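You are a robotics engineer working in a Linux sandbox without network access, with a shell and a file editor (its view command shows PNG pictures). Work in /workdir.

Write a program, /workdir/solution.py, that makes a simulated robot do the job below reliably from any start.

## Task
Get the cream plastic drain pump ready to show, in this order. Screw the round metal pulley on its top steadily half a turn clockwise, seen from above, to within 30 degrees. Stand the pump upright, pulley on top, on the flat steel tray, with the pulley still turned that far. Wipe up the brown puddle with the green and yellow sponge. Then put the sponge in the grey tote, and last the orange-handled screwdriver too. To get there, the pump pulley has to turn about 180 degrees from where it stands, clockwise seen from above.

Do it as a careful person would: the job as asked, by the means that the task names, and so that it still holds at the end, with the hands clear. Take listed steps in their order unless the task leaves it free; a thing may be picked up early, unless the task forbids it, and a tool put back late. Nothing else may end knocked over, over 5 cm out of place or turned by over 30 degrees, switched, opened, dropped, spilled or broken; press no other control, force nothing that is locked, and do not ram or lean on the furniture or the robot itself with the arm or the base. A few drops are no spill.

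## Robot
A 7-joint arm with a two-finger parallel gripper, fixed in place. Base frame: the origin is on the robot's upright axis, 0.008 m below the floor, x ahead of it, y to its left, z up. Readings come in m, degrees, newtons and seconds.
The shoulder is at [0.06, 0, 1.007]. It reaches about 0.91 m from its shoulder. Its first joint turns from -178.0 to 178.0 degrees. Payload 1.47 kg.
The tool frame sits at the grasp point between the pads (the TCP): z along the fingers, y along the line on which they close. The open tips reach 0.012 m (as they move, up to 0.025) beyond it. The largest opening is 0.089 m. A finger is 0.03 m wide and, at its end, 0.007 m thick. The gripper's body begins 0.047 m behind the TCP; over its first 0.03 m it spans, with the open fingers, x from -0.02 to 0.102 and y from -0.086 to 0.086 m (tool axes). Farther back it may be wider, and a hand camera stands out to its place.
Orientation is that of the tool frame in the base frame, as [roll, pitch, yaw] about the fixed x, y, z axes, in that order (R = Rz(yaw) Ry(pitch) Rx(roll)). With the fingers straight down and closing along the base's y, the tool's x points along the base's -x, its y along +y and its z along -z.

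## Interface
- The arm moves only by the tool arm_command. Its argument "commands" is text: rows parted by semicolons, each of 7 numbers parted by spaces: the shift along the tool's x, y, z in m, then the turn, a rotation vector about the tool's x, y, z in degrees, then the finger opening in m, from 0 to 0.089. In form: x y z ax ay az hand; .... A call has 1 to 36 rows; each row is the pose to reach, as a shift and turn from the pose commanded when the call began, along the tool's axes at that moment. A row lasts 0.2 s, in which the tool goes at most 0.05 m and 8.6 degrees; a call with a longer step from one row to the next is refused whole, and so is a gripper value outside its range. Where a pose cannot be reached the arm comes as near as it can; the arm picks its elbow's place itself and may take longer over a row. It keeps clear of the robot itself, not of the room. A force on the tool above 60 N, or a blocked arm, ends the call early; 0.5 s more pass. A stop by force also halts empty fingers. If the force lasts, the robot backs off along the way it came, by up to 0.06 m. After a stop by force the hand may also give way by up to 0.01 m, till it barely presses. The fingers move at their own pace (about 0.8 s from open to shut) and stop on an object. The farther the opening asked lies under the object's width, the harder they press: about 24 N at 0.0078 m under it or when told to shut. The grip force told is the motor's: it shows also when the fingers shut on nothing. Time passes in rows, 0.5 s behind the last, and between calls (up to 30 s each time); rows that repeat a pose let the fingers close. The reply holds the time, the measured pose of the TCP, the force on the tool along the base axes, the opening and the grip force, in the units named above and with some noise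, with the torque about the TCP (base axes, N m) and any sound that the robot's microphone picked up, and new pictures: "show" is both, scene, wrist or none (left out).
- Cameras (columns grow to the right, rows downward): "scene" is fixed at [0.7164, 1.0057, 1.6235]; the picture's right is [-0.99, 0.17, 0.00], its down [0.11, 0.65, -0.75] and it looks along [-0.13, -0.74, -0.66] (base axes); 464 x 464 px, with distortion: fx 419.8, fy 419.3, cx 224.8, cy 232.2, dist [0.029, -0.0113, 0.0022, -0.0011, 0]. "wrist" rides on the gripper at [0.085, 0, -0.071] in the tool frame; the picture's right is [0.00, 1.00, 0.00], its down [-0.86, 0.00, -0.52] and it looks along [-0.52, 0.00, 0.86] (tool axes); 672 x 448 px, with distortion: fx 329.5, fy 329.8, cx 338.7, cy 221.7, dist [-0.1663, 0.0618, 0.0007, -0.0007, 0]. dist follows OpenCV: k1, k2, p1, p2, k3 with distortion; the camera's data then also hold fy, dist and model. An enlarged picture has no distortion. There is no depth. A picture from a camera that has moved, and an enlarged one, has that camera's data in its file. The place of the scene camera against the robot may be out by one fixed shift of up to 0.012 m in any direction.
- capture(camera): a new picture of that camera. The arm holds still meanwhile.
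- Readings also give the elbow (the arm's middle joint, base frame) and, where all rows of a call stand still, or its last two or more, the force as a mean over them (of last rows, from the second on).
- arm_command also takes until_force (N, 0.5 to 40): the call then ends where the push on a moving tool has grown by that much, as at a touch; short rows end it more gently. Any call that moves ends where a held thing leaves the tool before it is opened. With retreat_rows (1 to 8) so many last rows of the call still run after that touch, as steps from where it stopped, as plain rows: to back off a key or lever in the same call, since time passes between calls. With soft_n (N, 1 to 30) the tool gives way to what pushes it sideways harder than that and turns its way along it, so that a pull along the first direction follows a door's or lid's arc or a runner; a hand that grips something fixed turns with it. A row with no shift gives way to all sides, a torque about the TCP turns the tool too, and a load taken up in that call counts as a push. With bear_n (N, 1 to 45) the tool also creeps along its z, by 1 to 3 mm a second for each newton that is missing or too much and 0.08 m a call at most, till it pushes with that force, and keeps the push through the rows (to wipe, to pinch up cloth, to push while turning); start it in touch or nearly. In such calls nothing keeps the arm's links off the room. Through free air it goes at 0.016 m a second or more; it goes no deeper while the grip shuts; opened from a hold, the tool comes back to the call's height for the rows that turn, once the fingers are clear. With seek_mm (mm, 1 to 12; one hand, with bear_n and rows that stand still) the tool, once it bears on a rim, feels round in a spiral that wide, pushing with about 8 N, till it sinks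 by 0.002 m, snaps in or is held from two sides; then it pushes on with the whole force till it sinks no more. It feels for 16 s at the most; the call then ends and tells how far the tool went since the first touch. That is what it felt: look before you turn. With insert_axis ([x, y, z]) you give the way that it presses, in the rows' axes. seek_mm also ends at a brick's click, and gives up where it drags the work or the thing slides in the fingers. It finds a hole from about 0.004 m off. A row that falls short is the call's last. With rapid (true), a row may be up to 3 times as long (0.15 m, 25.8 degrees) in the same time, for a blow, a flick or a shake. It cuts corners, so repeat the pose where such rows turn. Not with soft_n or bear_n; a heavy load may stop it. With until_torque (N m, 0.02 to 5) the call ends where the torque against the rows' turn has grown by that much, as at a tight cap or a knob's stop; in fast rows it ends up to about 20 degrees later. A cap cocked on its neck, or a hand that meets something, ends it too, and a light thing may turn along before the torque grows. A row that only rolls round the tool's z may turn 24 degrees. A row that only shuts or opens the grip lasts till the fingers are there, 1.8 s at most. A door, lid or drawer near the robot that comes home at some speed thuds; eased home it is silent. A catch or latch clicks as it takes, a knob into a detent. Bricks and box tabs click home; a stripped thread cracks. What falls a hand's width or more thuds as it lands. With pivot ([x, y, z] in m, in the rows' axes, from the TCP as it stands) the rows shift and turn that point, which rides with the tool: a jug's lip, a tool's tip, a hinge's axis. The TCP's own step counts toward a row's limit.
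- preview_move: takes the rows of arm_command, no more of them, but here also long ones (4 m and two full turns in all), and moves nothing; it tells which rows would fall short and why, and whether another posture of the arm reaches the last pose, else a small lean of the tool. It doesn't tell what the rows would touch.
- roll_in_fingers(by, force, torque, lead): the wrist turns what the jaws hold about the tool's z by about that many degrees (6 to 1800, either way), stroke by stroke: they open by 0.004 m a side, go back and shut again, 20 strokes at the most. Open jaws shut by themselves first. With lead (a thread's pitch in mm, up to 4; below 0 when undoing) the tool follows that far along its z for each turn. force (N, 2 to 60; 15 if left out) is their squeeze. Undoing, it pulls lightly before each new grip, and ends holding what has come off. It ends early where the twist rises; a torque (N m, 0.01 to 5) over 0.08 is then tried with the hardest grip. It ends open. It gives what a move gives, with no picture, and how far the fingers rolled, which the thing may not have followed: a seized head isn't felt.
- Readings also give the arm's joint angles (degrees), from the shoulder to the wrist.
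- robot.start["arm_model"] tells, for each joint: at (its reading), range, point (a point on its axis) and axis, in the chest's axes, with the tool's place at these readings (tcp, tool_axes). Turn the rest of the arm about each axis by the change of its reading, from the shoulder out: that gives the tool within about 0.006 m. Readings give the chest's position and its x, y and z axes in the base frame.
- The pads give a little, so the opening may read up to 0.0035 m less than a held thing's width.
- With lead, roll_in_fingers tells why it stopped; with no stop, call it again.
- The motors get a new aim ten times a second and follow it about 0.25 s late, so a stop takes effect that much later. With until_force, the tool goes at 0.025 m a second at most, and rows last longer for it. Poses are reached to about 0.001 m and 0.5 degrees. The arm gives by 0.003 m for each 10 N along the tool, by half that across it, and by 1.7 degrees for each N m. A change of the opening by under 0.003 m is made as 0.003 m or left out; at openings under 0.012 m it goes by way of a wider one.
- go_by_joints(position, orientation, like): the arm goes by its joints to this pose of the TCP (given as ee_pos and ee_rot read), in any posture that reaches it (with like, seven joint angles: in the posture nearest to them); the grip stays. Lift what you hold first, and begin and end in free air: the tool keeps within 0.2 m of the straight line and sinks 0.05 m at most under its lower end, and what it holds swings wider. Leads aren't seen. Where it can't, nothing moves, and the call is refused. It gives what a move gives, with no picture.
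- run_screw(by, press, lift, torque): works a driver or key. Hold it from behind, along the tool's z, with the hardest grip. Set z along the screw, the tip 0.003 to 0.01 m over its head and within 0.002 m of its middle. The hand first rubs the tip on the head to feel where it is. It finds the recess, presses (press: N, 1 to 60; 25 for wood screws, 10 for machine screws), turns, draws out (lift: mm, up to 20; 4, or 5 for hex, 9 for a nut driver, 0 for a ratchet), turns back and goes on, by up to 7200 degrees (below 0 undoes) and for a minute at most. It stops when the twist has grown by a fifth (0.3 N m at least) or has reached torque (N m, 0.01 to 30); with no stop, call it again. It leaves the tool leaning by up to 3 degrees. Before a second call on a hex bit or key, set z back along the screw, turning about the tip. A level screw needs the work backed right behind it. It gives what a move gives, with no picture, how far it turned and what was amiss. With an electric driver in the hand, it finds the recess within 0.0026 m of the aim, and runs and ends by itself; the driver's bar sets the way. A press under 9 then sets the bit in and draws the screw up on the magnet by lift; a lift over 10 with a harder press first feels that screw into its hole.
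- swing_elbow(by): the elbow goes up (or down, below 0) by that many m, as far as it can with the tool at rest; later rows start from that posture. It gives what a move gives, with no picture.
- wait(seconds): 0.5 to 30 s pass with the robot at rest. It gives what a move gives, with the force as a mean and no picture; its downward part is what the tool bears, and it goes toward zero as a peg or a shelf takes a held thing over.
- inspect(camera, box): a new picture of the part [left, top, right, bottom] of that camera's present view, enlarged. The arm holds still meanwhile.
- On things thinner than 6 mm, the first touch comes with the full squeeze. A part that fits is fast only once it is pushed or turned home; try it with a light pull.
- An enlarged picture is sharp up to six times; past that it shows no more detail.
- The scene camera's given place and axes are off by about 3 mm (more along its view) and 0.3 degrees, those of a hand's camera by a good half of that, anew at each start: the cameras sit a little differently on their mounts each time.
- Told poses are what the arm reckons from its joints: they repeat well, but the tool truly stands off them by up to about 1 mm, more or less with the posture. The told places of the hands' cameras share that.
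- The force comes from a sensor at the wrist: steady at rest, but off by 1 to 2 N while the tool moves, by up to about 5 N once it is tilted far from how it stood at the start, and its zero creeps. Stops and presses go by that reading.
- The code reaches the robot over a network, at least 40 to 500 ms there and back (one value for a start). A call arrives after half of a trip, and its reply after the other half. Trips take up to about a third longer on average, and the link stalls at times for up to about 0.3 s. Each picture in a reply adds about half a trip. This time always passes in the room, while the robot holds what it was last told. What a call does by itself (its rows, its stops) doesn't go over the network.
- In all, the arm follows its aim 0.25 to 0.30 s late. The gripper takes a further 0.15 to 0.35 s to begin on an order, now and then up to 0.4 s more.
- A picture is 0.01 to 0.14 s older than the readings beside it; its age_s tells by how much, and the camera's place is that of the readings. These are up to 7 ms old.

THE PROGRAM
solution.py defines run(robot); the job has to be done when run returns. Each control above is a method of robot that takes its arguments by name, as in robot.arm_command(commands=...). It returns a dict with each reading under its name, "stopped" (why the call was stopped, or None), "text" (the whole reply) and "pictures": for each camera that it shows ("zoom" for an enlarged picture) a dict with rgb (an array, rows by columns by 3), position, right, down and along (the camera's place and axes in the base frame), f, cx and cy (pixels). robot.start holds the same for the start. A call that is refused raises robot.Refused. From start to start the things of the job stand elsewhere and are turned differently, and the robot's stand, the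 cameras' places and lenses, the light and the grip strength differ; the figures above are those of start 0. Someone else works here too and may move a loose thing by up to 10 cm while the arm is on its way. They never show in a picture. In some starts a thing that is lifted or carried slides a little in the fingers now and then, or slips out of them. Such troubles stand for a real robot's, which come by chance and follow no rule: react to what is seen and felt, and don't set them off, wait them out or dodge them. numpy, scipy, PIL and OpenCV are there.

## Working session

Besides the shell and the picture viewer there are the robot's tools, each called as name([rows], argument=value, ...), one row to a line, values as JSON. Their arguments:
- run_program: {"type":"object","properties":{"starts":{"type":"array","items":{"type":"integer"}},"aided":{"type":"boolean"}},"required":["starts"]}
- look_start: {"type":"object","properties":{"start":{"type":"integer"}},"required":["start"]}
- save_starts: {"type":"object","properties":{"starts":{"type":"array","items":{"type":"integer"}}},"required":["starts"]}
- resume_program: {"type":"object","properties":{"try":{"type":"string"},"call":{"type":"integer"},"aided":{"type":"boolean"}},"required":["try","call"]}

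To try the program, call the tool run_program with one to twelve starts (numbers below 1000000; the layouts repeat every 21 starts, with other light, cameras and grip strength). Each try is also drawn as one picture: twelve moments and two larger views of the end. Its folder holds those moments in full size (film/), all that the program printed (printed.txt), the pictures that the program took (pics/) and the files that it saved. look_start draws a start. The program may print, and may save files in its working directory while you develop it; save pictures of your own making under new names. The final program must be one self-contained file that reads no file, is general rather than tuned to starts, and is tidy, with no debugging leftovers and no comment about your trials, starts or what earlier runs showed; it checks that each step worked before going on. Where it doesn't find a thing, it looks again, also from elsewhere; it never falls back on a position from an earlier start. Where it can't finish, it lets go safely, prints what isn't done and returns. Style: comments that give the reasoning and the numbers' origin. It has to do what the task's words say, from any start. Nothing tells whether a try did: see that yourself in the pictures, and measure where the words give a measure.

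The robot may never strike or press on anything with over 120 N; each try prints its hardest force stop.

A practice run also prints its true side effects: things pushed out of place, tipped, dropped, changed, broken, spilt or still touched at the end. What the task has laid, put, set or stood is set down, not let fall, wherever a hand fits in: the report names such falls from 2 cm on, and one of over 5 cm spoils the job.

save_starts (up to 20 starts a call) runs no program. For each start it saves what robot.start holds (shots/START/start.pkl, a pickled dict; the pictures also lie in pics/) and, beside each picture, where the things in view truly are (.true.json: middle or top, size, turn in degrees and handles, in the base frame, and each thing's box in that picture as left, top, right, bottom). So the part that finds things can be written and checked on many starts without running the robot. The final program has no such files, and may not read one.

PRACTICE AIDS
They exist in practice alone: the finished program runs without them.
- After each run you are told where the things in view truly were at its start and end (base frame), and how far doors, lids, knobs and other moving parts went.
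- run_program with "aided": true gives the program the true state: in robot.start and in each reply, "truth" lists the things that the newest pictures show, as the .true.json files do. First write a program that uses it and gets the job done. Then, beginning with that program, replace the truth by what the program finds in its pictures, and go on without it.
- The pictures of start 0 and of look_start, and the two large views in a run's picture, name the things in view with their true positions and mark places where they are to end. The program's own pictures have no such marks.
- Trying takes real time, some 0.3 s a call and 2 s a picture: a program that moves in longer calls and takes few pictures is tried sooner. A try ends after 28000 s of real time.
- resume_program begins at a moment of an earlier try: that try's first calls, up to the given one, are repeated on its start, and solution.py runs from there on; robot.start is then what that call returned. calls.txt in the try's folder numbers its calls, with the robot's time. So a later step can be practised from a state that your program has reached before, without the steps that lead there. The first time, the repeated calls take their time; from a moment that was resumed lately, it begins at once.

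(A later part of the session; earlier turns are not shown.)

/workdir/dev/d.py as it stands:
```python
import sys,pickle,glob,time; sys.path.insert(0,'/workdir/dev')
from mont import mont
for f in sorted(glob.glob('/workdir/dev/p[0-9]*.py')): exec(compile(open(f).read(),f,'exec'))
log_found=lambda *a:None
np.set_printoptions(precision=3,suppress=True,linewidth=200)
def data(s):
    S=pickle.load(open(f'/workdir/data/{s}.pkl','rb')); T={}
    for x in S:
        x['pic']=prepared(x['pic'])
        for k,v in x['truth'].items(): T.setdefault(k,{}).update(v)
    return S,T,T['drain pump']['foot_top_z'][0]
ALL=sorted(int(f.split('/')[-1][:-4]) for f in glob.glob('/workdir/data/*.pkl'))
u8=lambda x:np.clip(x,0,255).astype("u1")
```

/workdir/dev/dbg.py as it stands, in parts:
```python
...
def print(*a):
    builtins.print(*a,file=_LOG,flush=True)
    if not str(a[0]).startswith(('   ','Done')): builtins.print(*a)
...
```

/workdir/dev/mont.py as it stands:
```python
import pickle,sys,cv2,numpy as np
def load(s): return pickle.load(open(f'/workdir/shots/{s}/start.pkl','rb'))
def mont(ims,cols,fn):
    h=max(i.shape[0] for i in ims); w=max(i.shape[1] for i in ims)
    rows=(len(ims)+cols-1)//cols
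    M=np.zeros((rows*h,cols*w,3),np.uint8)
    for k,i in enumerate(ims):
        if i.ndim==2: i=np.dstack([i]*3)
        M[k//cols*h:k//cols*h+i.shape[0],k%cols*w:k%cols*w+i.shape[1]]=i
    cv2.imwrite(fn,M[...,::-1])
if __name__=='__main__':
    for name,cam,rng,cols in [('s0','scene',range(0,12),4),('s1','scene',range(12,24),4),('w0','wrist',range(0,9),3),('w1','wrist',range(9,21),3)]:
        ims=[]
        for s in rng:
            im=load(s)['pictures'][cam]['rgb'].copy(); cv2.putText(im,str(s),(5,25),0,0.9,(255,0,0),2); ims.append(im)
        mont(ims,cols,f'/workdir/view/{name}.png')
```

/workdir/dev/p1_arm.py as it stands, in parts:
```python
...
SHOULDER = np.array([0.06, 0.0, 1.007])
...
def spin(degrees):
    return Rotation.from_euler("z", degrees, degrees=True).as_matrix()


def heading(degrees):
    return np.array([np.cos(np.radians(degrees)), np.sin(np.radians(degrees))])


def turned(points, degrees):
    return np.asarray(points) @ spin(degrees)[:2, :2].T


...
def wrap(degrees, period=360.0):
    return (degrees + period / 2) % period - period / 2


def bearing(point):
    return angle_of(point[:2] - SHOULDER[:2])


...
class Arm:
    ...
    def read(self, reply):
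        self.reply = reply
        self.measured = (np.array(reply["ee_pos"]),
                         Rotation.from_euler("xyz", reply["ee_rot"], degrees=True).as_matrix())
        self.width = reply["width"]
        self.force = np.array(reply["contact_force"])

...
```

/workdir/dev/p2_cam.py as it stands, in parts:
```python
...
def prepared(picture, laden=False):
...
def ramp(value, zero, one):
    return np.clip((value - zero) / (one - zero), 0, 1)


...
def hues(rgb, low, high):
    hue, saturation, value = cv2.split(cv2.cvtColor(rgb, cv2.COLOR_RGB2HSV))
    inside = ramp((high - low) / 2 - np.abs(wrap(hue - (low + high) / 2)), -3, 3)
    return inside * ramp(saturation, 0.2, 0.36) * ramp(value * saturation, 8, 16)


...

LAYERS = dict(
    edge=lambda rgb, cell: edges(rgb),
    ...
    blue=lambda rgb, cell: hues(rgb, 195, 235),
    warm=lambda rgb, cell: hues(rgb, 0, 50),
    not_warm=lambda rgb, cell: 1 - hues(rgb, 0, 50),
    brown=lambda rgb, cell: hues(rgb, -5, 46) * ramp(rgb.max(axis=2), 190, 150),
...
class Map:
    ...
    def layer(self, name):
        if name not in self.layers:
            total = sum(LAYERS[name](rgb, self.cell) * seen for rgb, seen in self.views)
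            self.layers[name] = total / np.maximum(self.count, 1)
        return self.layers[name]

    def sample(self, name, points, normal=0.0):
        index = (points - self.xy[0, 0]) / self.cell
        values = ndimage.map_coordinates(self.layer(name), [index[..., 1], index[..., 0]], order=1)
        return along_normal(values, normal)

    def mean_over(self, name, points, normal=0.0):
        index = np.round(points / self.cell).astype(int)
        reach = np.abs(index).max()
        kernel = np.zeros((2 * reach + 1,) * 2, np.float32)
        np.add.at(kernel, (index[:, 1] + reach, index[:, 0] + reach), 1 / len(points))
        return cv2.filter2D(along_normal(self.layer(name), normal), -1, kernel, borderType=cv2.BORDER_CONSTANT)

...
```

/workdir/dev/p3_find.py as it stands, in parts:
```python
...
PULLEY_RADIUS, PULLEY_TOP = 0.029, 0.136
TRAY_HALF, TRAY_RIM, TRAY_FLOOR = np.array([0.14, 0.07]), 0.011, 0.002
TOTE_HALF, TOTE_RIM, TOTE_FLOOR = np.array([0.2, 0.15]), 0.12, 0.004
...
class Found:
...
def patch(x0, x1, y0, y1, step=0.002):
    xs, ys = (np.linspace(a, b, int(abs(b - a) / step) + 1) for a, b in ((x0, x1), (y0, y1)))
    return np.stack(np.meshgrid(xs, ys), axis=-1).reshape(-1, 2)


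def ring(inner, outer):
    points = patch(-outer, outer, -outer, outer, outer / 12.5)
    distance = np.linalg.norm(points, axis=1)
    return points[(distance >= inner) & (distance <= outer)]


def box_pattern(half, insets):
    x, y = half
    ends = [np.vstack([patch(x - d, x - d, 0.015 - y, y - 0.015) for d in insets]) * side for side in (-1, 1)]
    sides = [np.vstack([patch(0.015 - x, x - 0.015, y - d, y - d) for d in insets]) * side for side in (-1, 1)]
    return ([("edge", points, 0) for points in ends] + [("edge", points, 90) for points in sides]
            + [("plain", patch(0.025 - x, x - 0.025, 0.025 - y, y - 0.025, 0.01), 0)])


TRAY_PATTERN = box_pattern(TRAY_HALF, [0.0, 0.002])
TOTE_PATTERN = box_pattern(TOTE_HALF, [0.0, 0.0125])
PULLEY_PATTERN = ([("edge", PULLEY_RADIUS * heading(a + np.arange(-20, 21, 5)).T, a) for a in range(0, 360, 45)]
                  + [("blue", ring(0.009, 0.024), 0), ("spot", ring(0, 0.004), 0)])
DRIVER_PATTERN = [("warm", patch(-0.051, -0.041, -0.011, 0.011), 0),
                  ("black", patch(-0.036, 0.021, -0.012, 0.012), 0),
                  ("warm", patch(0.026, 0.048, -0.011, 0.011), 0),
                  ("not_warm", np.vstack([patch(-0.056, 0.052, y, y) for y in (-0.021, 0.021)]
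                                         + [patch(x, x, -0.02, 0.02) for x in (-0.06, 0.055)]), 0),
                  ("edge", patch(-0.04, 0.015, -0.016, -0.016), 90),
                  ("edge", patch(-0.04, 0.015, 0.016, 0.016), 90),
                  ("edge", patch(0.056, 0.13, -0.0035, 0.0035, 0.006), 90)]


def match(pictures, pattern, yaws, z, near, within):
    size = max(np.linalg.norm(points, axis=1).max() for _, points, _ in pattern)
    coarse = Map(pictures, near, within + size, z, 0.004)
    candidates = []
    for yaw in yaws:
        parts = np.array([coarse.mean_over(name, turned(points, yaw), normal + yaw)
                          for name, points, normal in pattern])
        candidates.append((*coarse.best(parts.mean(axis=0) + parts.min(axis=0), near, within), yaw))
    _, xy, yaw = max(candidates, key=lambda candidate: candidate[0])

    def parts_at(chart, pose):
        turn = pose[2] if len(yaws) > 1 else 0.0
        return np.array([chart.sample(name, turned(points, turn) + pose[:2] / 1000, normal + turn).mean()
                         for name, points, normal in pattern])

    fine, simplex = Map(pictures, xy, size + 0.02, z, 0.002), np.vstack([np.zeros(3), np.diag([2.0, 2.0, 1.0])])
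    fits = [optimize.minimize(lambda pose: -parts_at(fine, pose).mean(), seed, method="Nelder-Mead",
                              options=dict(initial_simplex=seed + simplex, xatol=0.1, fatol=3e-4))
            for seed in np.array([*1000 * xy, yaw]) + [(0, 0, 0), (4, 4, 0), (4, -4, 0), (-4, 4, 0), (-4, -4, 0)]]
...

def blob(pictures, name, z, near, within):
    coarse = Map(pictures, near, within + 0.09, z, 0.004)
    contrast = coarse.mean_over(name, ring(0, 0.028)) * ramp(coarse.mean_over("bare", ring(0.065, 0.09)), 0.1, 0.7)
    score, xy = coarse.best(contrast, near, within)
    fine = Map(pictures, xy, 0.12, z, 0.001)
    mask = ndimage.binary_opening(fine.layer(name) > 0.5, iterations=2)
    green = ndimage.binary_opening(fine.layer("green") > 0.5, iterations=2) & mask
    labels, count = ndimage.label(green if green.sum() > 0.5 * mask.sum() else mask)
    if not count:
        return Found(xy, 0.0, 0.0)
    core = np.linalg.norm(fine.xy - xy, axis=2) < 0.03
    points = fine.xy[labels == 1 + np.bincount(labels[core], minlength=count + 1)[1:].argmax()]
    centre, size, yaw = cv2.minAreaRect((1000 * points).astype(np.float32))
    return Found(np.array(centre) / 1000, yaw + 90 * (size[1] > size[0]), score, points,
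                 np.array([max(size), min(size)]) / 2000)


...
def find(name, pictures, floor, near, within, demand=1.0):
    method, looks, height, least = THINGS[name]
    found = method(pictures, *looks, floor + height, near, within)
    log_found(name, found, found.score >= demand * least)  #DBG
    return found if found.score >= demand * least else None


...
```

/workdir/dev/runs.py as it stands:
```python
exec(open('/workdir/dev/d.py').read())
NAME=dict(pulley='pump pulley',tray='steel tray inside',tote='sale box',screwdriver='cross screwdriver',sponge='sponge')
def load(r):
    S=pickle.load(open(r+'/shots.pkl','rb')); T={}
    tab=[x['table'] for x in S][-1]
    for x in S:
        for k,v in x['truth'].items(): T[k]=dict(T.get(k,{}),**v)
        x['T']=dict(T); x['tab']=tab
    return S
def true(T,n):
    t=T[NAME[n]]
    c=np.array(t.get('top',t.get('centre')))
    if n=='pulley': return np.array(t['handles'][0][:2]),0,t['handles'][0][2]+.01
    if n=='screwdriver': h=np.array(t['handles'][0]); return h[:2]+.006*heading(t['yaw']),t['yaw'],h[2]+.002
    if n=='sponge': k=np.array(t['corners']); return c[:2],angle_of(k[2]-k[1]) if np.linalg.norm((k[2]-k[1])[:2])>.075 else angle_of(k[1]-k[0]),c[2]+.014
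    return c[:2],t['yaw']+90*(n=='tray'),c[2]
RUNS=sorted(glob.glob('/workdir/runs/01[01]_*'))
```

View /workdir/view/a.png

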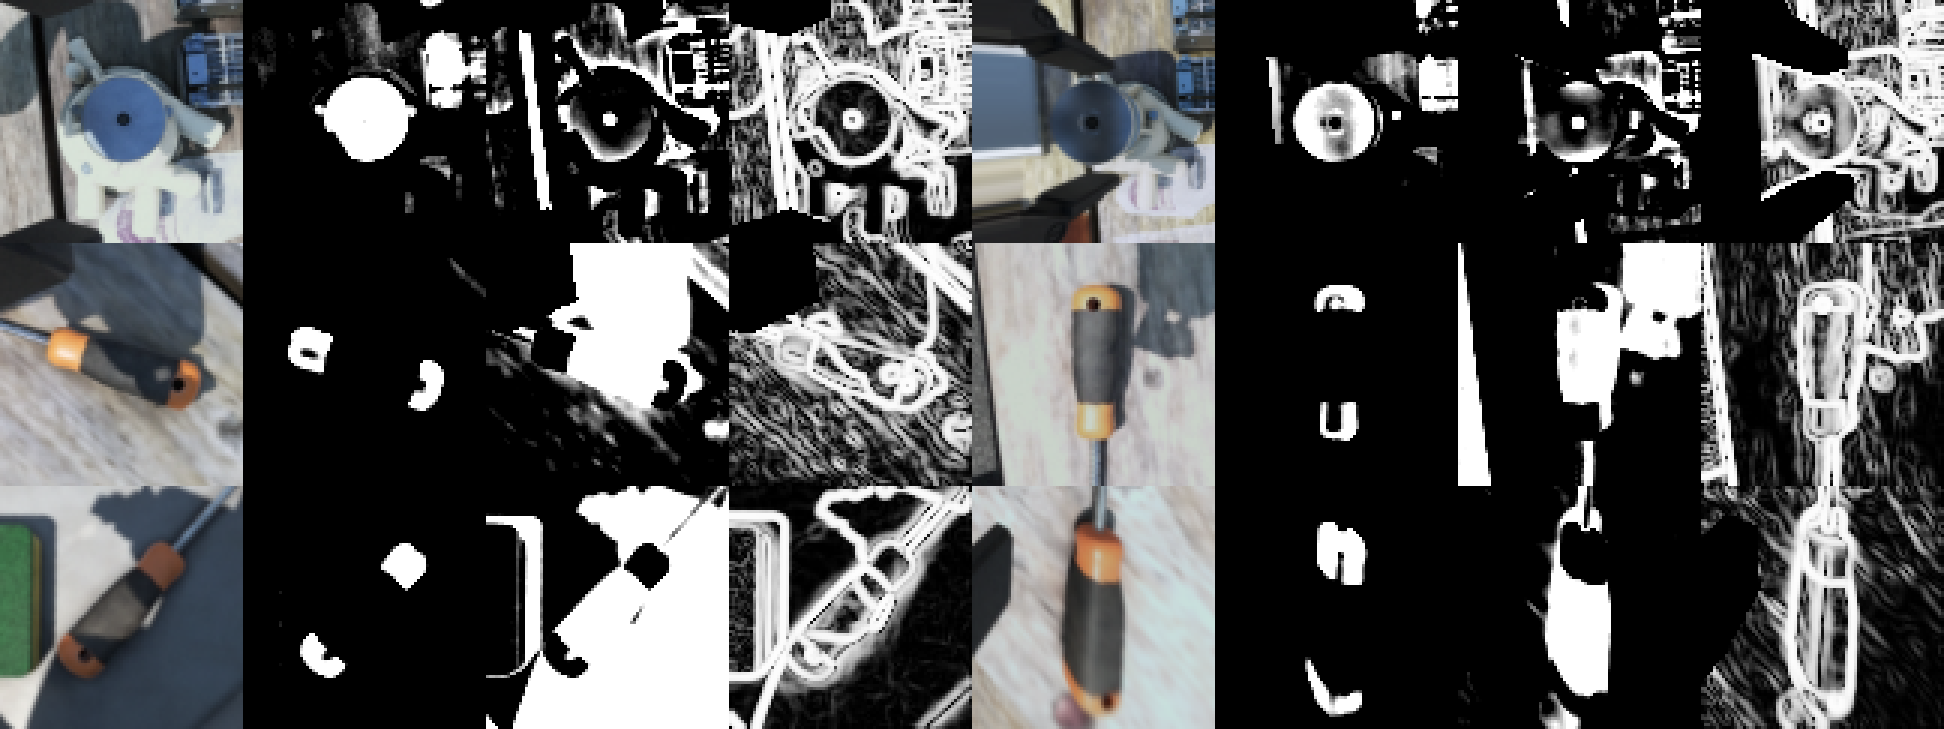

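```bash
cd /workdir && nproc && python3 - <<'E'
def sub(f,a,b,n=1):
    s=open(f).read(); assert s.count(a)>=1,(f,a); open(f,'w').write(s.replace(a,b) if n==0 else s.replace(a,b,n))
f='dev/p3_find.py'
s=open(f).read()
a=s.index("def box_pattern"); b=s.index("def blob")
s=s[:a]+'''def box_pattern(half, insets):
    x, y = half
    ends = [np.vstack([patch(x - d, x - d, 0.015 - y, y - 0.015) for d in insets]) * side for side in (-1, 1)]
    sides = [np.vstack([patch(0.015 - x, x - 0.015, y - d, y - d) for d in insets]) * side for side in (-1, 1)]
    return ([[("edge", points, 0)] for points in ends] + [[("edge", points, 90)] for points in sides]
            + [[("plain", patch(0.025 - x, x - 0.025, 0.025 - y, y - 0.025, 0.01), 0)]])


def cap_surround(inner, outer, half_width):
    gap = 0.004 * np.sign(outer)
    return np.vstack([patch(inner, outer, y, y) for y in (-half_width - 0.004, half_width + 0.004)]
                     + [patch(x, x, -half_width, half_width) for x in (inner - gap, outer + gap)])


TRAY_PATTERN = box_pattern(TRAY_HALF, [0.0, 0.002])
TOTE_PATTERN = box_pattern(TOTE_HALF, [0.0, 0.0125])
PULLEY_ARCS = [("edge", PULLEY_RADIUS * heading(a + np.arange(-20, 21, 5)).T, a) for a in range(0, 360, 45)]
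PULLEY_PATTERN = [PULLEY_ARCS[0::2], PULLEY_ARCS[1::2], [("blue", ring(0.009, 0.024), 0)], [("spot", ring(0, 0.004), 0)]]
DRIVER_PATTERN = [[("warm", patch(-0.051, -0.039, -0.012, 0.012), 0)],
                  [("black", patch(-0.034, 0.022, -0.011, 0.011), 0)],
                  [("warm", patch(0.028, 0.047, -0.010, 0.010), 0)],
                  [("not_warm", cap_surround(-0.037, -0.055, 0.016), 0)],
                  [("not_warm", cap_surround(0.026, 0.05, 0.012), 0)],
                  [("edge", patch(0.056, 0.1, -0.003, 0.003, 0.006), 90), ("black", patch(0.056, 0.14, 0, 0), 0)]]


def rating(groups):
    return (groups.mean(axis=0) + groups.min(axis=0)) / 2


def match(pictures, pattern, yaws, z, near, within):
    size = max(np.linalg.norm(points, axis=1).max() for group in pattern for _, points, _ in group)
    coarse = Map(pictures, near, within + size, z, 0.004)
    candidates = []
    for yaw in yaws:
        groups = np.array([np.mean([coarse.mean_over(name, turned(points, yaw), normal + yaw)
                                    for name, points, normal in group], axis=0) for group in pattern])
        candidates.append((*coarse.best(rating(groups), near, within), yaw))
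    _, xy, yaw = max(candidates, key=lambda candidate: candidate[0])

    def groups_at(chart, pose):
        turn = pose[2] if len(yaws) > 1 else 0.0
        return np.array([np.mean([chart.sample(name, turned(points, turn) + pose[:2] / 1000, normal + turn).mean()
                                  for name, points, normal in group]) for group in pattern])

    fine, simplex = Map(pictures, xy, size + 0.02, z, 0.002), np.vstack([np.zeros(3), np.diag([2.0, 2.0, 1.0])])
    fits = [optimize.minimize(lambda pose: -groups_at(fine, pose).mean(), seed, method="Nelder-Mead",
                              options=dict(initial_simplex=seed + simplex, xatol=0.1, fatol=3e-4))
            for seed in np.array([*1000 * xy, yaw]) + [(0, 0, 0), (4, 4, 0), (4, -4, 0), (-4, 4, 0), (-4, -4, 0)]]
    pose = min(fits, key=lambda fit: fit.fun).x
    GROUPS[:] = groups_at(coarse, pose)  #DBG
    return Found(pose[:2] / 1000, float(pose[2]), float(rating(groups_at(coarse, pose))))


GROUPS = []  #DBG
'''+s[b:]
open(f,'w').write(s)
f='dev/p2_cam.py'
sub(f,"LAYERS = dict(",'''def orange(rgb, cell):
    size = 2 * round(0.004 / cell) + 1
    return cv2.morphologyEx(hues(rgb, 0, 50), cv2.MORPH_CLOSE, np.ones((size, size), np.uint8))


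LAYERS = dict(''')
sub(f,"warm=lambda rgb, cell: hues(rgb, 0, 50)","warm=orange")
sub(f,"1 - hues(rgb, 0, 50)","1 - orange(rgb, cell)")
f='dev/p1_arm.py'
sub(f,'''    return Rotation.from_euler("z", degrees, degrees=True).as_matrix()''','''    cos, sin = heading(degrees)
    return np.array([[cos, -sin, 0.0], [sin, cos, 0.0], [0.0, 0.0, 1.0]])''')
E
cat > dev/ev2.py <<'E'
import os; os.environ['OMP_NUM_THREADS']=os.environ['OPENBLAS_NUM_THREADS']='1'
exec(open('/workdir/dev/runs.py').read())
cv2.setNumThreads(1)
from multiprocessing import Pool
EXC=[None]
def best(self,score,centre,within):
    ok=np.linalg.norm(self.xy-centre,axis=2)<=within
    if EXC[0] is not None: ok&=np.linalg.norm(self.xy-EXC[0],axis=2)>0.07
    score=np.where(ok,score,-1); i=np.unravel_index(score.argmax(),score.shape); return float(score[i]),self.xy[i]
Map.best=best
n=sys.argv[1]
def one(r):
    S=load(r); out=[]
    for k,x in enumerate(S):
        if not any(a==n for a,_ in x['found']): continue
        kind='survey' if 'survey' in x['tag'] else 'laden' if x['holding'] else 'view' if 'view' in x['tag'] else 'over' if x['w']>.085 else 'grip'
        cnt=7 if kind=='survey' else 2 if n in('tray','tote') or (x['p'][2]-x['tab']>.4) else 1
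        if kind=='laden' and n!='tote': continue
        P=[prepared(y['pic'],y['holding'] is not None) for y in S[k-cnt+1:k+1]]
        if n=='puddle': c,y=dict(x['found'])[n][0],0
        else: c,y,z=true(x['T'],n)
        near,w=(SHOULDER[:2],1.05) if kind=='survey' else (c+np.random.RandomState(k).uniform(-.01,.01,2),.13)
        EXC[0]=None; f=find(n,P,x['tab'],near,w,-9); G=np.round(GROUPS,2); EXC[0]=c; g=find(n,P,x['tab'],near,w,-9)
        e=turned(f.xy-c,-(y if n in('screwdriver','tray') else bearing(c)))*1000
        out.append((kind,r[-11:],k,f.score,g.score,e[0],e[1],0 if n in('pulley','puddle') else wrap(f.yaw-y,360 if n=='screwdriver' else 180),G,g.xy))
    return out
if __name__=='__main__':
    if len(sys.argv)>2: RUNS=sorted(glob.glob('/workdir/runs/'+sys.argv[2]))
    with Pool(os.cpu_count()) as p: R=sum(p.map(one,RUNS,1),[])
    for kind in ('survey','view','over','grip','laden'):
        Q=[q for q in R if q[0]==kind]
        if not Q: continue
        A=np.array([q[3:8] for q in Q]); print(n,kind,len(Q),'true',np.percentile(A[:,0],[0,10,50]).round(2),'false',np.percentile(A[:,1],[50,90,100]).round(2),'err med',np.median(A[:,2:],0).round(1),'min',A[:,2:].min(0).round(1),'max',A[:,2:].max(0).round(1))
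        for q in sorted(Q,key=lambda q:q[3]-q[4])[:2]: print('     ',q[1],q[2],np.round(q[3:8],2),q[8],q[9])
E
time python3 dev/ev2.py screwdriver; time python3 dev/ev2.py pulley
```

```text
2
screwdriver survey 16 true [0.47 0.6  0.64] false [0.42 0.47 0.49] err med [-0.1 -0.1 -1.8] min [  -6.6   -7.7 -169.2] max [2.5 2.7 2.4]
      011_start13 6 [ 0.61  0.48 -6.13  1.88  1.  ] [0.77 0.92 0.97 0.84 0.49 0.48] [ 0.619 -0.797]
      /011_start2 6 [   0.47    0.29   -6.58   -7.74 -169.2 ] [0.88 0.88 0.61 0.83 0.74 0.24] [0.817 0.267]
screwdriver view 62 true [0.56 0.72 0.84] false [0.35 0.38 0.48] err med [ 0.2  0.3 -0. ] min [-2.7 -3.4 -3.9] max [3.7 3.7 4.5]
      011_start13 41 [ 0.56  0.33  0.44 -0.95 -3.81] [0.93 1.   0.97 0.96 0.92 0.28] [ 0.838 -0.272]
      /011_start8 42 [0.73 0.48 0.18 1.34 1.31] [0.97 0.99 0.94 0.96 0.99 0.56] [0.815 0.056]
screwdriver over 21 true [0.5  0.58 0.8 ] false [0.32 0.4  0.45] err med [-1.1  0.2  0.1] min [-17.4  -1.7  -6. ] max [  4.7   5.3 173.8]
      /011_start8 40 [ 0.5   0.31 -3.01  0.18  0.18] [0.33 1.   0.91 0.98 0.9  0.27] [0.209 0.537]
      /011_start6 40 [ 0.71  0.45 -1.06  1.02 -2.54] [0.91 1.   0.96 0.98 0.97 0.52] [0.687 0.535]
screwdriver grip 13 true [0.33 0.35 0.43] false [0.31 0.37 0.43] err med [-3.5  0.6 -0.9] min [-60.8  -1.2 -53.6] max [  1.7  30.5 178. ]
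      /011_start9 41 [  0.43   0.43 -60.78  30.52 -53.56] [0.26 0.36 0.73 0.91 0.96 0.4 ] [0.741 0.371]
      011_start11 41 [ 0.33  0.31  0.66  0.38 -2.06] [0.   0.99 0.97 0.37 0.94 0.71] [ 0.769 -0.121]
pulley survey 16 true [0.52 0.53 0.59] false [0.3  0.34 0.38] err med [-0.7  1.   0. ] min [-5.9 -3.6  0. ] max [3.5 5.1 0. ]
      /011_start2 6 [ 0.53  0.38 -0.86 -1.82  0.  ] [0.44 0.45 0.95 0.66] [ 0.866 -0.639]
      /011_start8 6 [ 0.52  0.32 -0.68  0.68  0.  ] [0.41 0.5  0.86 0.77] [0.27  0.299]
pulley view 94 true [0.61 0.67 0.73] false [0.25 0.33 0.39] err med [0.  0.9 0. ] min [-3.5 -2.8  0. ] max [1.8 3.6 0. ]
      010_start18 26 [0.62 0.31 0.83 1.79 0.  ] [0.68 0.49 1.   0.86] [ 0.784 -0.516]
      010_start14 9 [ 0.64  0.3  -1.92  0.81  0.  ] [0.7  0.51 1.   0.82] [0.666 0.671]
pulley over 42 true [0.55 0.58 0.7 ] false [0.25 0.36 0.41] err med [-0.8  0.7  0. ] min [-3.3 -2.9  0. ] max [1.2 4.4 0. ]
      /011_start2 18 [ 0.57  0.41  1.03 -0.73  0.  ] [0.4  0.77 0.98 0.81] [0.951 0.034]
      /011_start0 18 [ 0.58  0.39 -0.9  -1.48  0.  ] [0.45 0.67 0.9  0.84] [0.906 0.117]
pulley grip 24 true [0.32 0.4  0.58] false [0.24 0.29 0.32] err med [-0.7  0.9  0. ] min [-3.  -2.2  0. ] max [2.1 3.5 0. ]
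      /011_start2 35 [ 0.39  0.29  2.07 -0.72  0.  ] [0.59 0.16 0.92 0.77] [0.967 0.046]
      /011_start4 19 [ 0.32  0.19 -1.52  0.09  0.  ] [0.01 0.68 0.97 0.82] [0.667 0.675]
real	2m51.751s
user	5m20.598s
sys	0m2.544s

real	0m30.362s
user	0m54.517s
sys	0m2.552s
```

```bash
cd /workdir && python3 - <<'E'
import sys,pickle,cv2
sys.path.insert(0,'dev')
from mont import mont
ims=[]
for r,k in [(9,41),(11,41),(16,41),(4,41),(8,41),(8,40),(13,46),(8,31),(11,31)]:
    im=pickle.load(open(f'runs/011_start{r}/shots.pkl','rb'))[k]['pic']['rgb'].copy(); cv2.putText(im,f'{r}:{k}',(5,25),0,0.9,(255,0,0),2); ims.append(cv2.resize(im,None,fx=.7,fy=.7))
mont(ims,3,'view/a.png')
E
python3 dev/ev2.py sponge; python3 dev/ev2.py puddle; python3 dev/ev2.py tray; python3 dev/ev2.py tote
```

```text
sponge survey 16 true [0.98 1.   1.  ] false [0.62 0.78 0.81] err med [ 1.   0.7 -0. ] min [-2.2 -4.  -0.8] max [4.6 5.7 0.5]
      011_start13 6 [1.   0.81 2.72 1.56 0.44] [] [-0.377 -0.956]
      /011_start4 6 [ 1.    0.8   0.09  0.65 -0.08] [] [ 0.284 -0.457]
sponge view 35 true [1. 1. 1.] false [0.1  0.21 0.22] err med [-0.3  0.3 -0.2] min [-2.7 -3.1 -1.3] max [1.8 3.5 1.2]
      /010_start0 46 [ 1.    0.22 -0.79 -0.81 -0.15] [] [0.545 0.386]
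      /010_start0 52 [ 1.    0.21 -1.02 -0.7  -0.15] [] [0.545 0.386]
sponge over 21 true [0.53 0.54 1.  ] false [0.09 0.2  0.2 ] err med [-0.9  1.1 -0.1] min [-4.5 -2.5 -0.8] max [ 2.  11.9  7.6]
      /010_start0 47 [ 0.54  0.2  -4.19 11.1   6.36] [] [0.535 0.393]
      /010_start0 45 [ 0.54  0.2  -3.76  6.3  -0.15] [] [0.538 0.39 ]
sponge grip 12 true [0.74 0.78 0.86] false [0.05 0.14 0.15] err med [0.5 0.8 0.1] min [-2.7 -2.3 -0.5] max [2.2 2.9 0.5]
      /011_start9 31 [ 0.74  0.04 -0.31  1.05 -0.08] [] [0.605 0.184]
      /011_start7 31 [0.79 0.06 1.85 2.86 0.27] [] [0.253 0.576]
puddle survey 16 true [0.99 1.   1.  ] false [0.17 0.49 0.6 ] err med [1.  0.1 0. ] min [-2.2 -0.8  0. ] max [3.1 0.8 0. ]
      /011_start7 6 [ 1.    0.6  -0.02  0.22  0.  ] [] [0.838 0.574]
      /011_start6 6 [ 1.    0.55 -0.49  0.09  0.  ] [] [ 1.045 -0.111]
puddle view 16 true [1. 1. 1.] false [0.12 0.15 0.15] err med [-0.1  0.   0. ] min [-0.5 -2.3  0. ] max [0.1 2.2 0. ]
      010_start14 26 [ 1.    0.15 -0.    2.19  0.  ] [] [0.33  0.691]
      /011_start2 43 [1.   0.15 0.14 0.11 0.  ] [] [0.784 0.267]
tray survey 16 true [0.53 0.56 0.63] false [0.28 0.33 0.35] err med [-0.1 -0.4 -0.4] min [-4.5 -5.4 -0.9] max [6.  3.7 0.6]
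      011_start11 6 [ 0.57  0.34 -4.12  0.64  0.28] [0.72 0.75 0.58 0.46 0.92] [ 0.134 -0.291]
      /010_start5 6 [ 0.61  0.35  0.02  3.65 -0.26] [0.66 0.73 0.67 0.52 0.94] [1.01  0.383]
tray view 57 true [0.37 0.42 0.63] false [0.27 0.35 0.45] err med [ 0.8 -0.6 -0.2] min [-3.2 -5.8 -1.6] max [3.2 4.2 1.3]
      /011_start2 37 [ 0.4   0.33 -2.02 -0.93 -0.52] [0.68 0.74 0.25 0.51 0.6 ] [ 0.664 -0.168]
      /011_start1 21 [ 0.38  0.27  1.3   4.22 -0.4 ] [0.73 0.43 0.25 0.58 0.53] [0.566 0.103]
tote survey 16 true [0.42 0.45 0.52] false [0.23 0.26 0.29] err med [-0.8  0.9 -0.1] min [-5.3 -3.6 -0.5] max [3.1 4.6 0.5]
      010_start14 6 [ 0.42  0.22 -2.89  0.74 -0.49] [0.68 0.25 0.58 0.65 0.85] [0.794 0.316]
      /011_start4 6 [ 0.42  0.19 -1.27  1.23 -0.12] [0.69 0.23 0.64 0.65 0.85] [0.759 0.224]
tote view 30 true [0.47 0.5  0.59] false [0.27 0.31 0.35] err med [ 0.2  1.1 -0.1] min [-3.9 -3.4 -0.5] max [11.9  5.7  0.5]
      /011_start2 42 [ 0.56  0.35 11.64  5.54 -0.45] [0.54 0.65 0.5  0.71 0.66] [ 0.772 -0.503]
      /011_start4 37 [ 0.51  0.29 -0.86  0.92 -0.06] [0.71 0.38 0.66 0.79 0.61] [0.784 0.257]
tote laden 14 true [0.3  0.31 0.44] false [0.22 0.32 0.38] err med [ 0.4  1.4 -0.3] min [-5.6 -3.4 -0.6] max [11.6  5.8  0.6]
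      /011_start4 35 [ 0.38  0.38 10.05  4.76 -0.08] [0.33 0.27 0.67 0.7  0.47] [0.79 0.25]
      /010_start5 36 [ 0.3   0.17  0.61  2.35 -0.48] [0.23 0.14 0.73 0.72 0.45] [ 0.759 -0.39 ]
```

View /workdir/view/a.png

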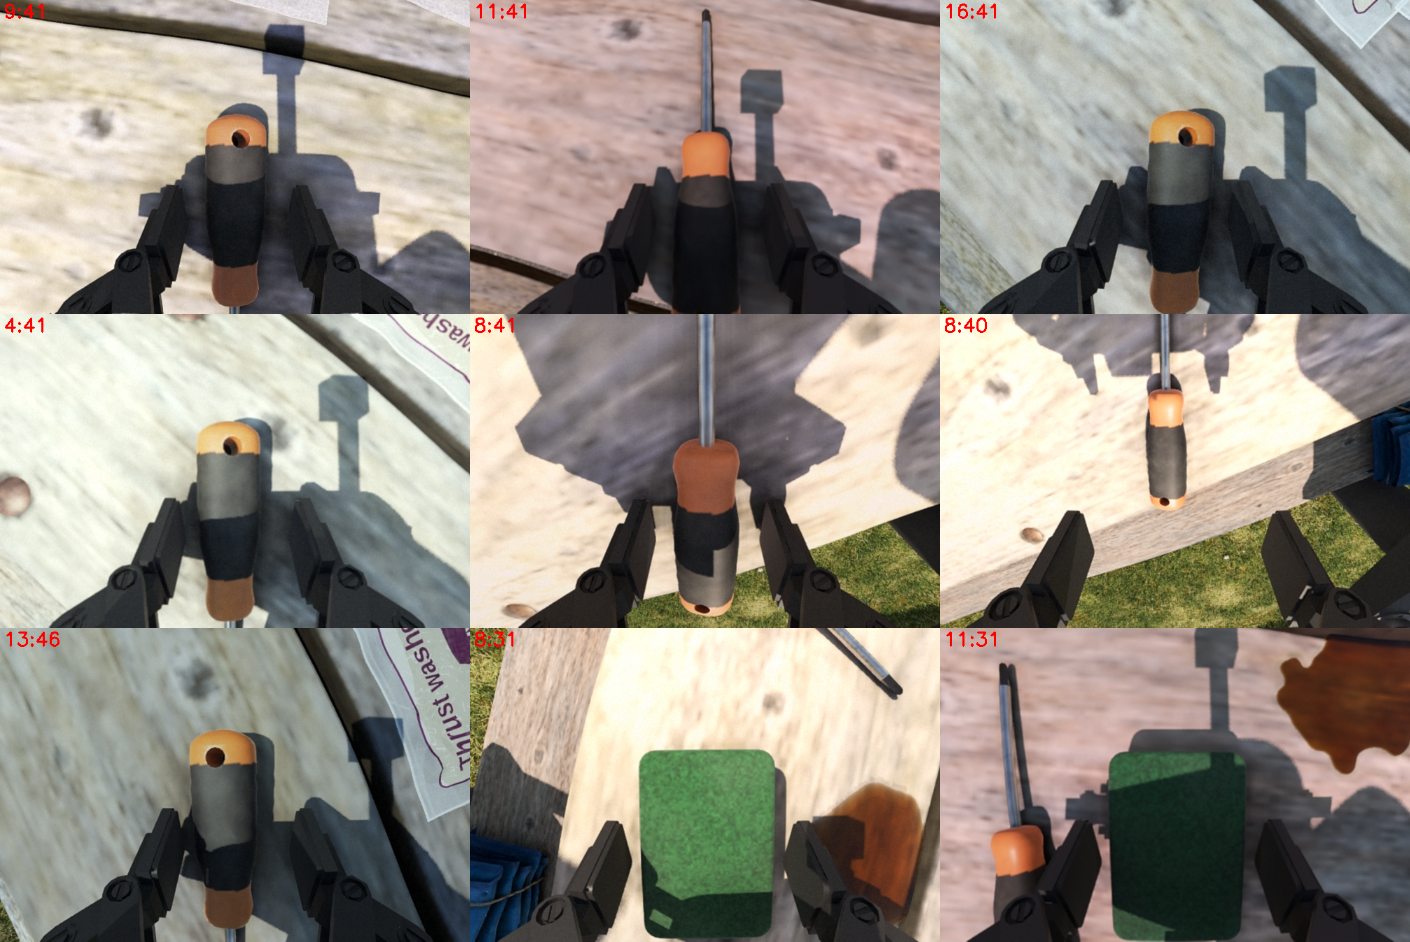

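```bash
cd /workdir && cat > dev/t4.py <<'E'
exec(open('/workdir/dev/runs.py').read())
ims=[]
for r,k in [('011_start2',42),('011_start4',37)]:
    S=load('runs/'+r); x=S[k]; P=[prepared(y['pic']) for y in S[k-1:k+1]]; c,y,z=true(x['T'],'tote')
    f=find('tote',P,x['tab'],c,0.13,-9)
    m=Map(P,c,0.25,x['tab']+TOTE_RIM,0.001); m2=Map(P,c,0.25,x['tab']+TOTE_RIM,0.002)
    ims+=[u8(v[0]) for v in m.views]+[cv2.resize(u8(255*np.abs(m2.layer('edge'))),None,fx=2,fy=2)]
    for ax,sg in product((0,1),(-1,1)):
        prof=[]
        for d in np.arange(-.016,.033,.002):
            q=patch(.2-d,.2-d,-.13,.13) if ax==0 else patch(-.18,.18,.15-d,.15-d)
            prof.append(m2.sample('edge',turned(q*sg,y)+c,y+90*ax).mean())
        print(r,ax,sg,np.round(100*np.array(prof)).astype(int))
print('insets          ',np.arange(-16,33,2))
mont(ims,3,'view/a.png')
E
python3 dev/t4.py
```

```text
011_start2 0 -1 [-18 -17 -19 -22 -21 -16  -2  27  34  13   3   3  33  78  75  33   7   4   2   1   1   2   2   2   2]
011_start2 0 1 [-17 -19 -19 -15  -7  -2  -2   1  31  52  47  13  -3   0  37  77  83  66  48  37  25  18  27  42  51]
011_start2 1 -1 [36 37 36 29 19 20 29 54 63 51 24  9 13 20 35 31 11  6  6  6  6  7  7  7  4]
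011_start2 1 1 [24 24 18 12 10 11  9 10 20 25 16  5 10 54 93 96 80 57 53 40 27 32 33 34 32]
011_start4 0 -1 [14 17  9  3  7  8 11 33 56 54 29  8  2  0 10 15  8  3  1 -1 -3 -4 -5 -5 -6]
011_start4 0 1 [ 8  8  7  4  6  8 13 28 43 36 12  4 45 87 94 89 58 30 26 29 38 47 51 54 41]
011_start4 1 -1 [-16 -22 -25 -23 -21  -9  39  71  68  30   1   0  32  70  81  75  65  64  60  44  27  19  26  22  15]
011_start4 1 1 [-20 -20 -21 -22 -21 -20 -18  -1  30  45  29   8   2  23  70  80  57  24  14  11   7   7   9  15  22]
insets           [-16 -14 -12 -10  -8  -6  -4  -2   0   2   4   6   8  10  12  14  16  18  20  22  24  26  28  30  32]
```

View /workdir/view/a.png

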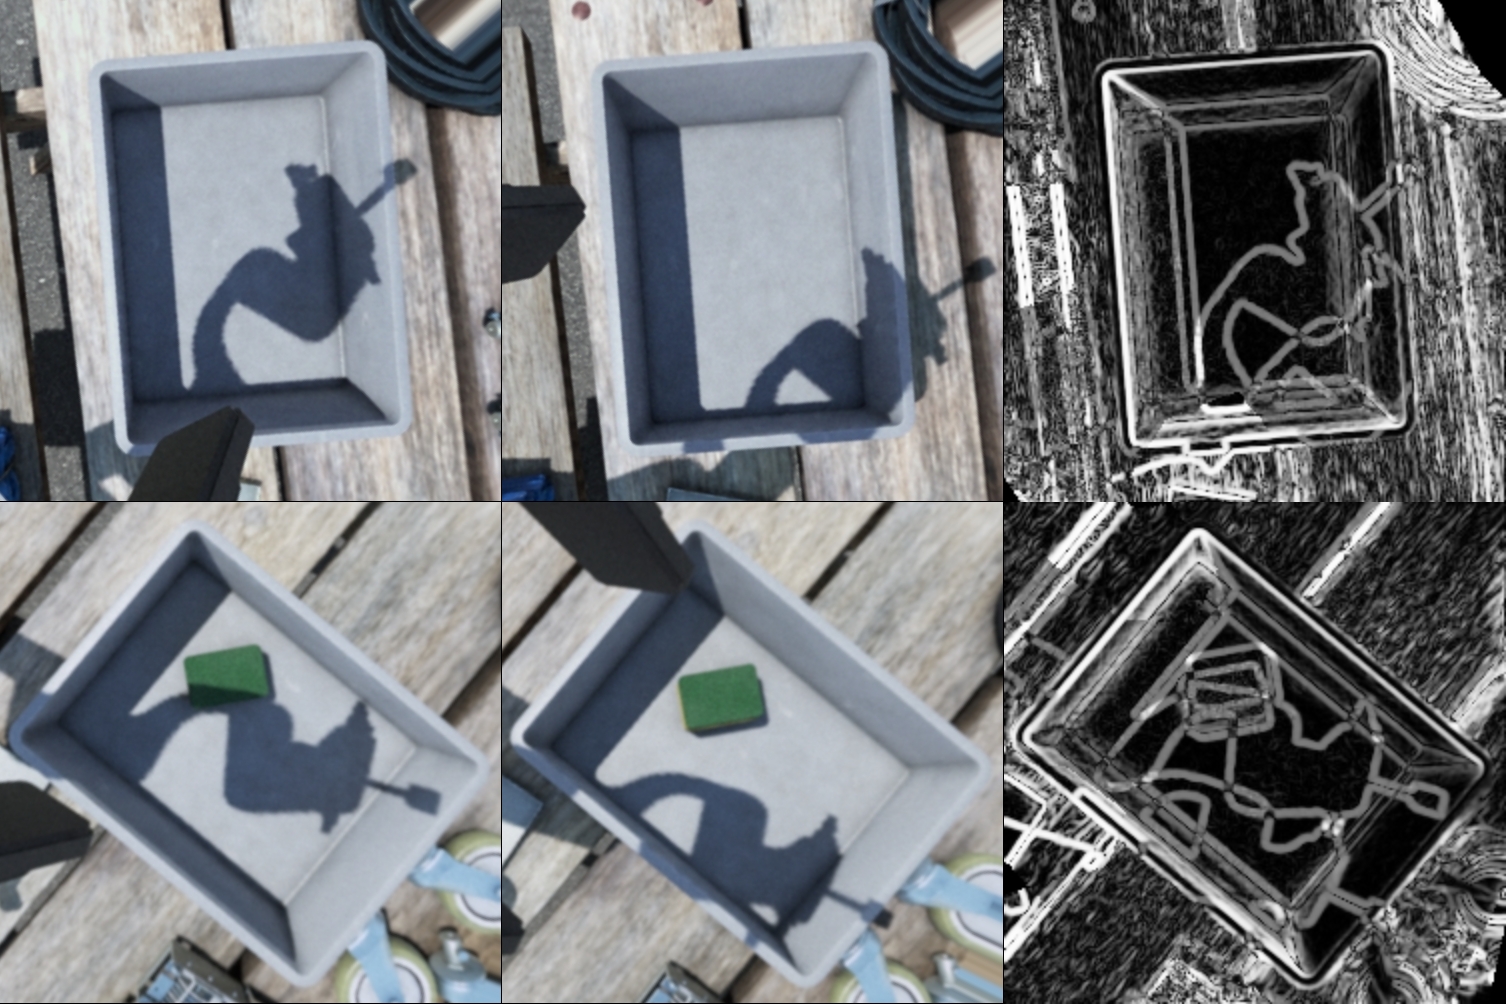

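```bash
cd /workdir && cat > dev/t5.py <<'E'
exec(open('/workdir/dev/runs.py').read())
ims=[]
for r in RUNS[1::2]:
    S=load(r); K=[k for k,x in enumerate(S) if 'read_body' in x['tag'] and 'locate' not in x['tag']]
    for k in (K[0],K[-1]):
        x=S[k]; p=prepared(x['pic']); fl=x['tab']+(k!=K[0])*.002
        c=find('pulley',[p],fl,x['where']['pulley'][0],.02,-9).xy
        chart = Map([p], c, 0.08, fl + 0.08, 0.001)
        rgb, seen = chart.views[0]
        blueness = np.log((rgb[..., 2] + 10) / (rgb[..., 0] + 10))
        around = cv2.morphologyEx(blueness, cv2.MORPH_OPEN, cv2.getStructuringElement(cv2.MORPH_ELLIPSE, (15, 15)))
        ims+=[cv2.resize(u8(a),None,fx=1.4,fy=1.4) for a in (rgb,255*ramp(blueness - around, 0.15, 0.35))]
mont(ims,8,'view/a.png')
E
python3 dev/t5.py
```

```text
(no output)
```

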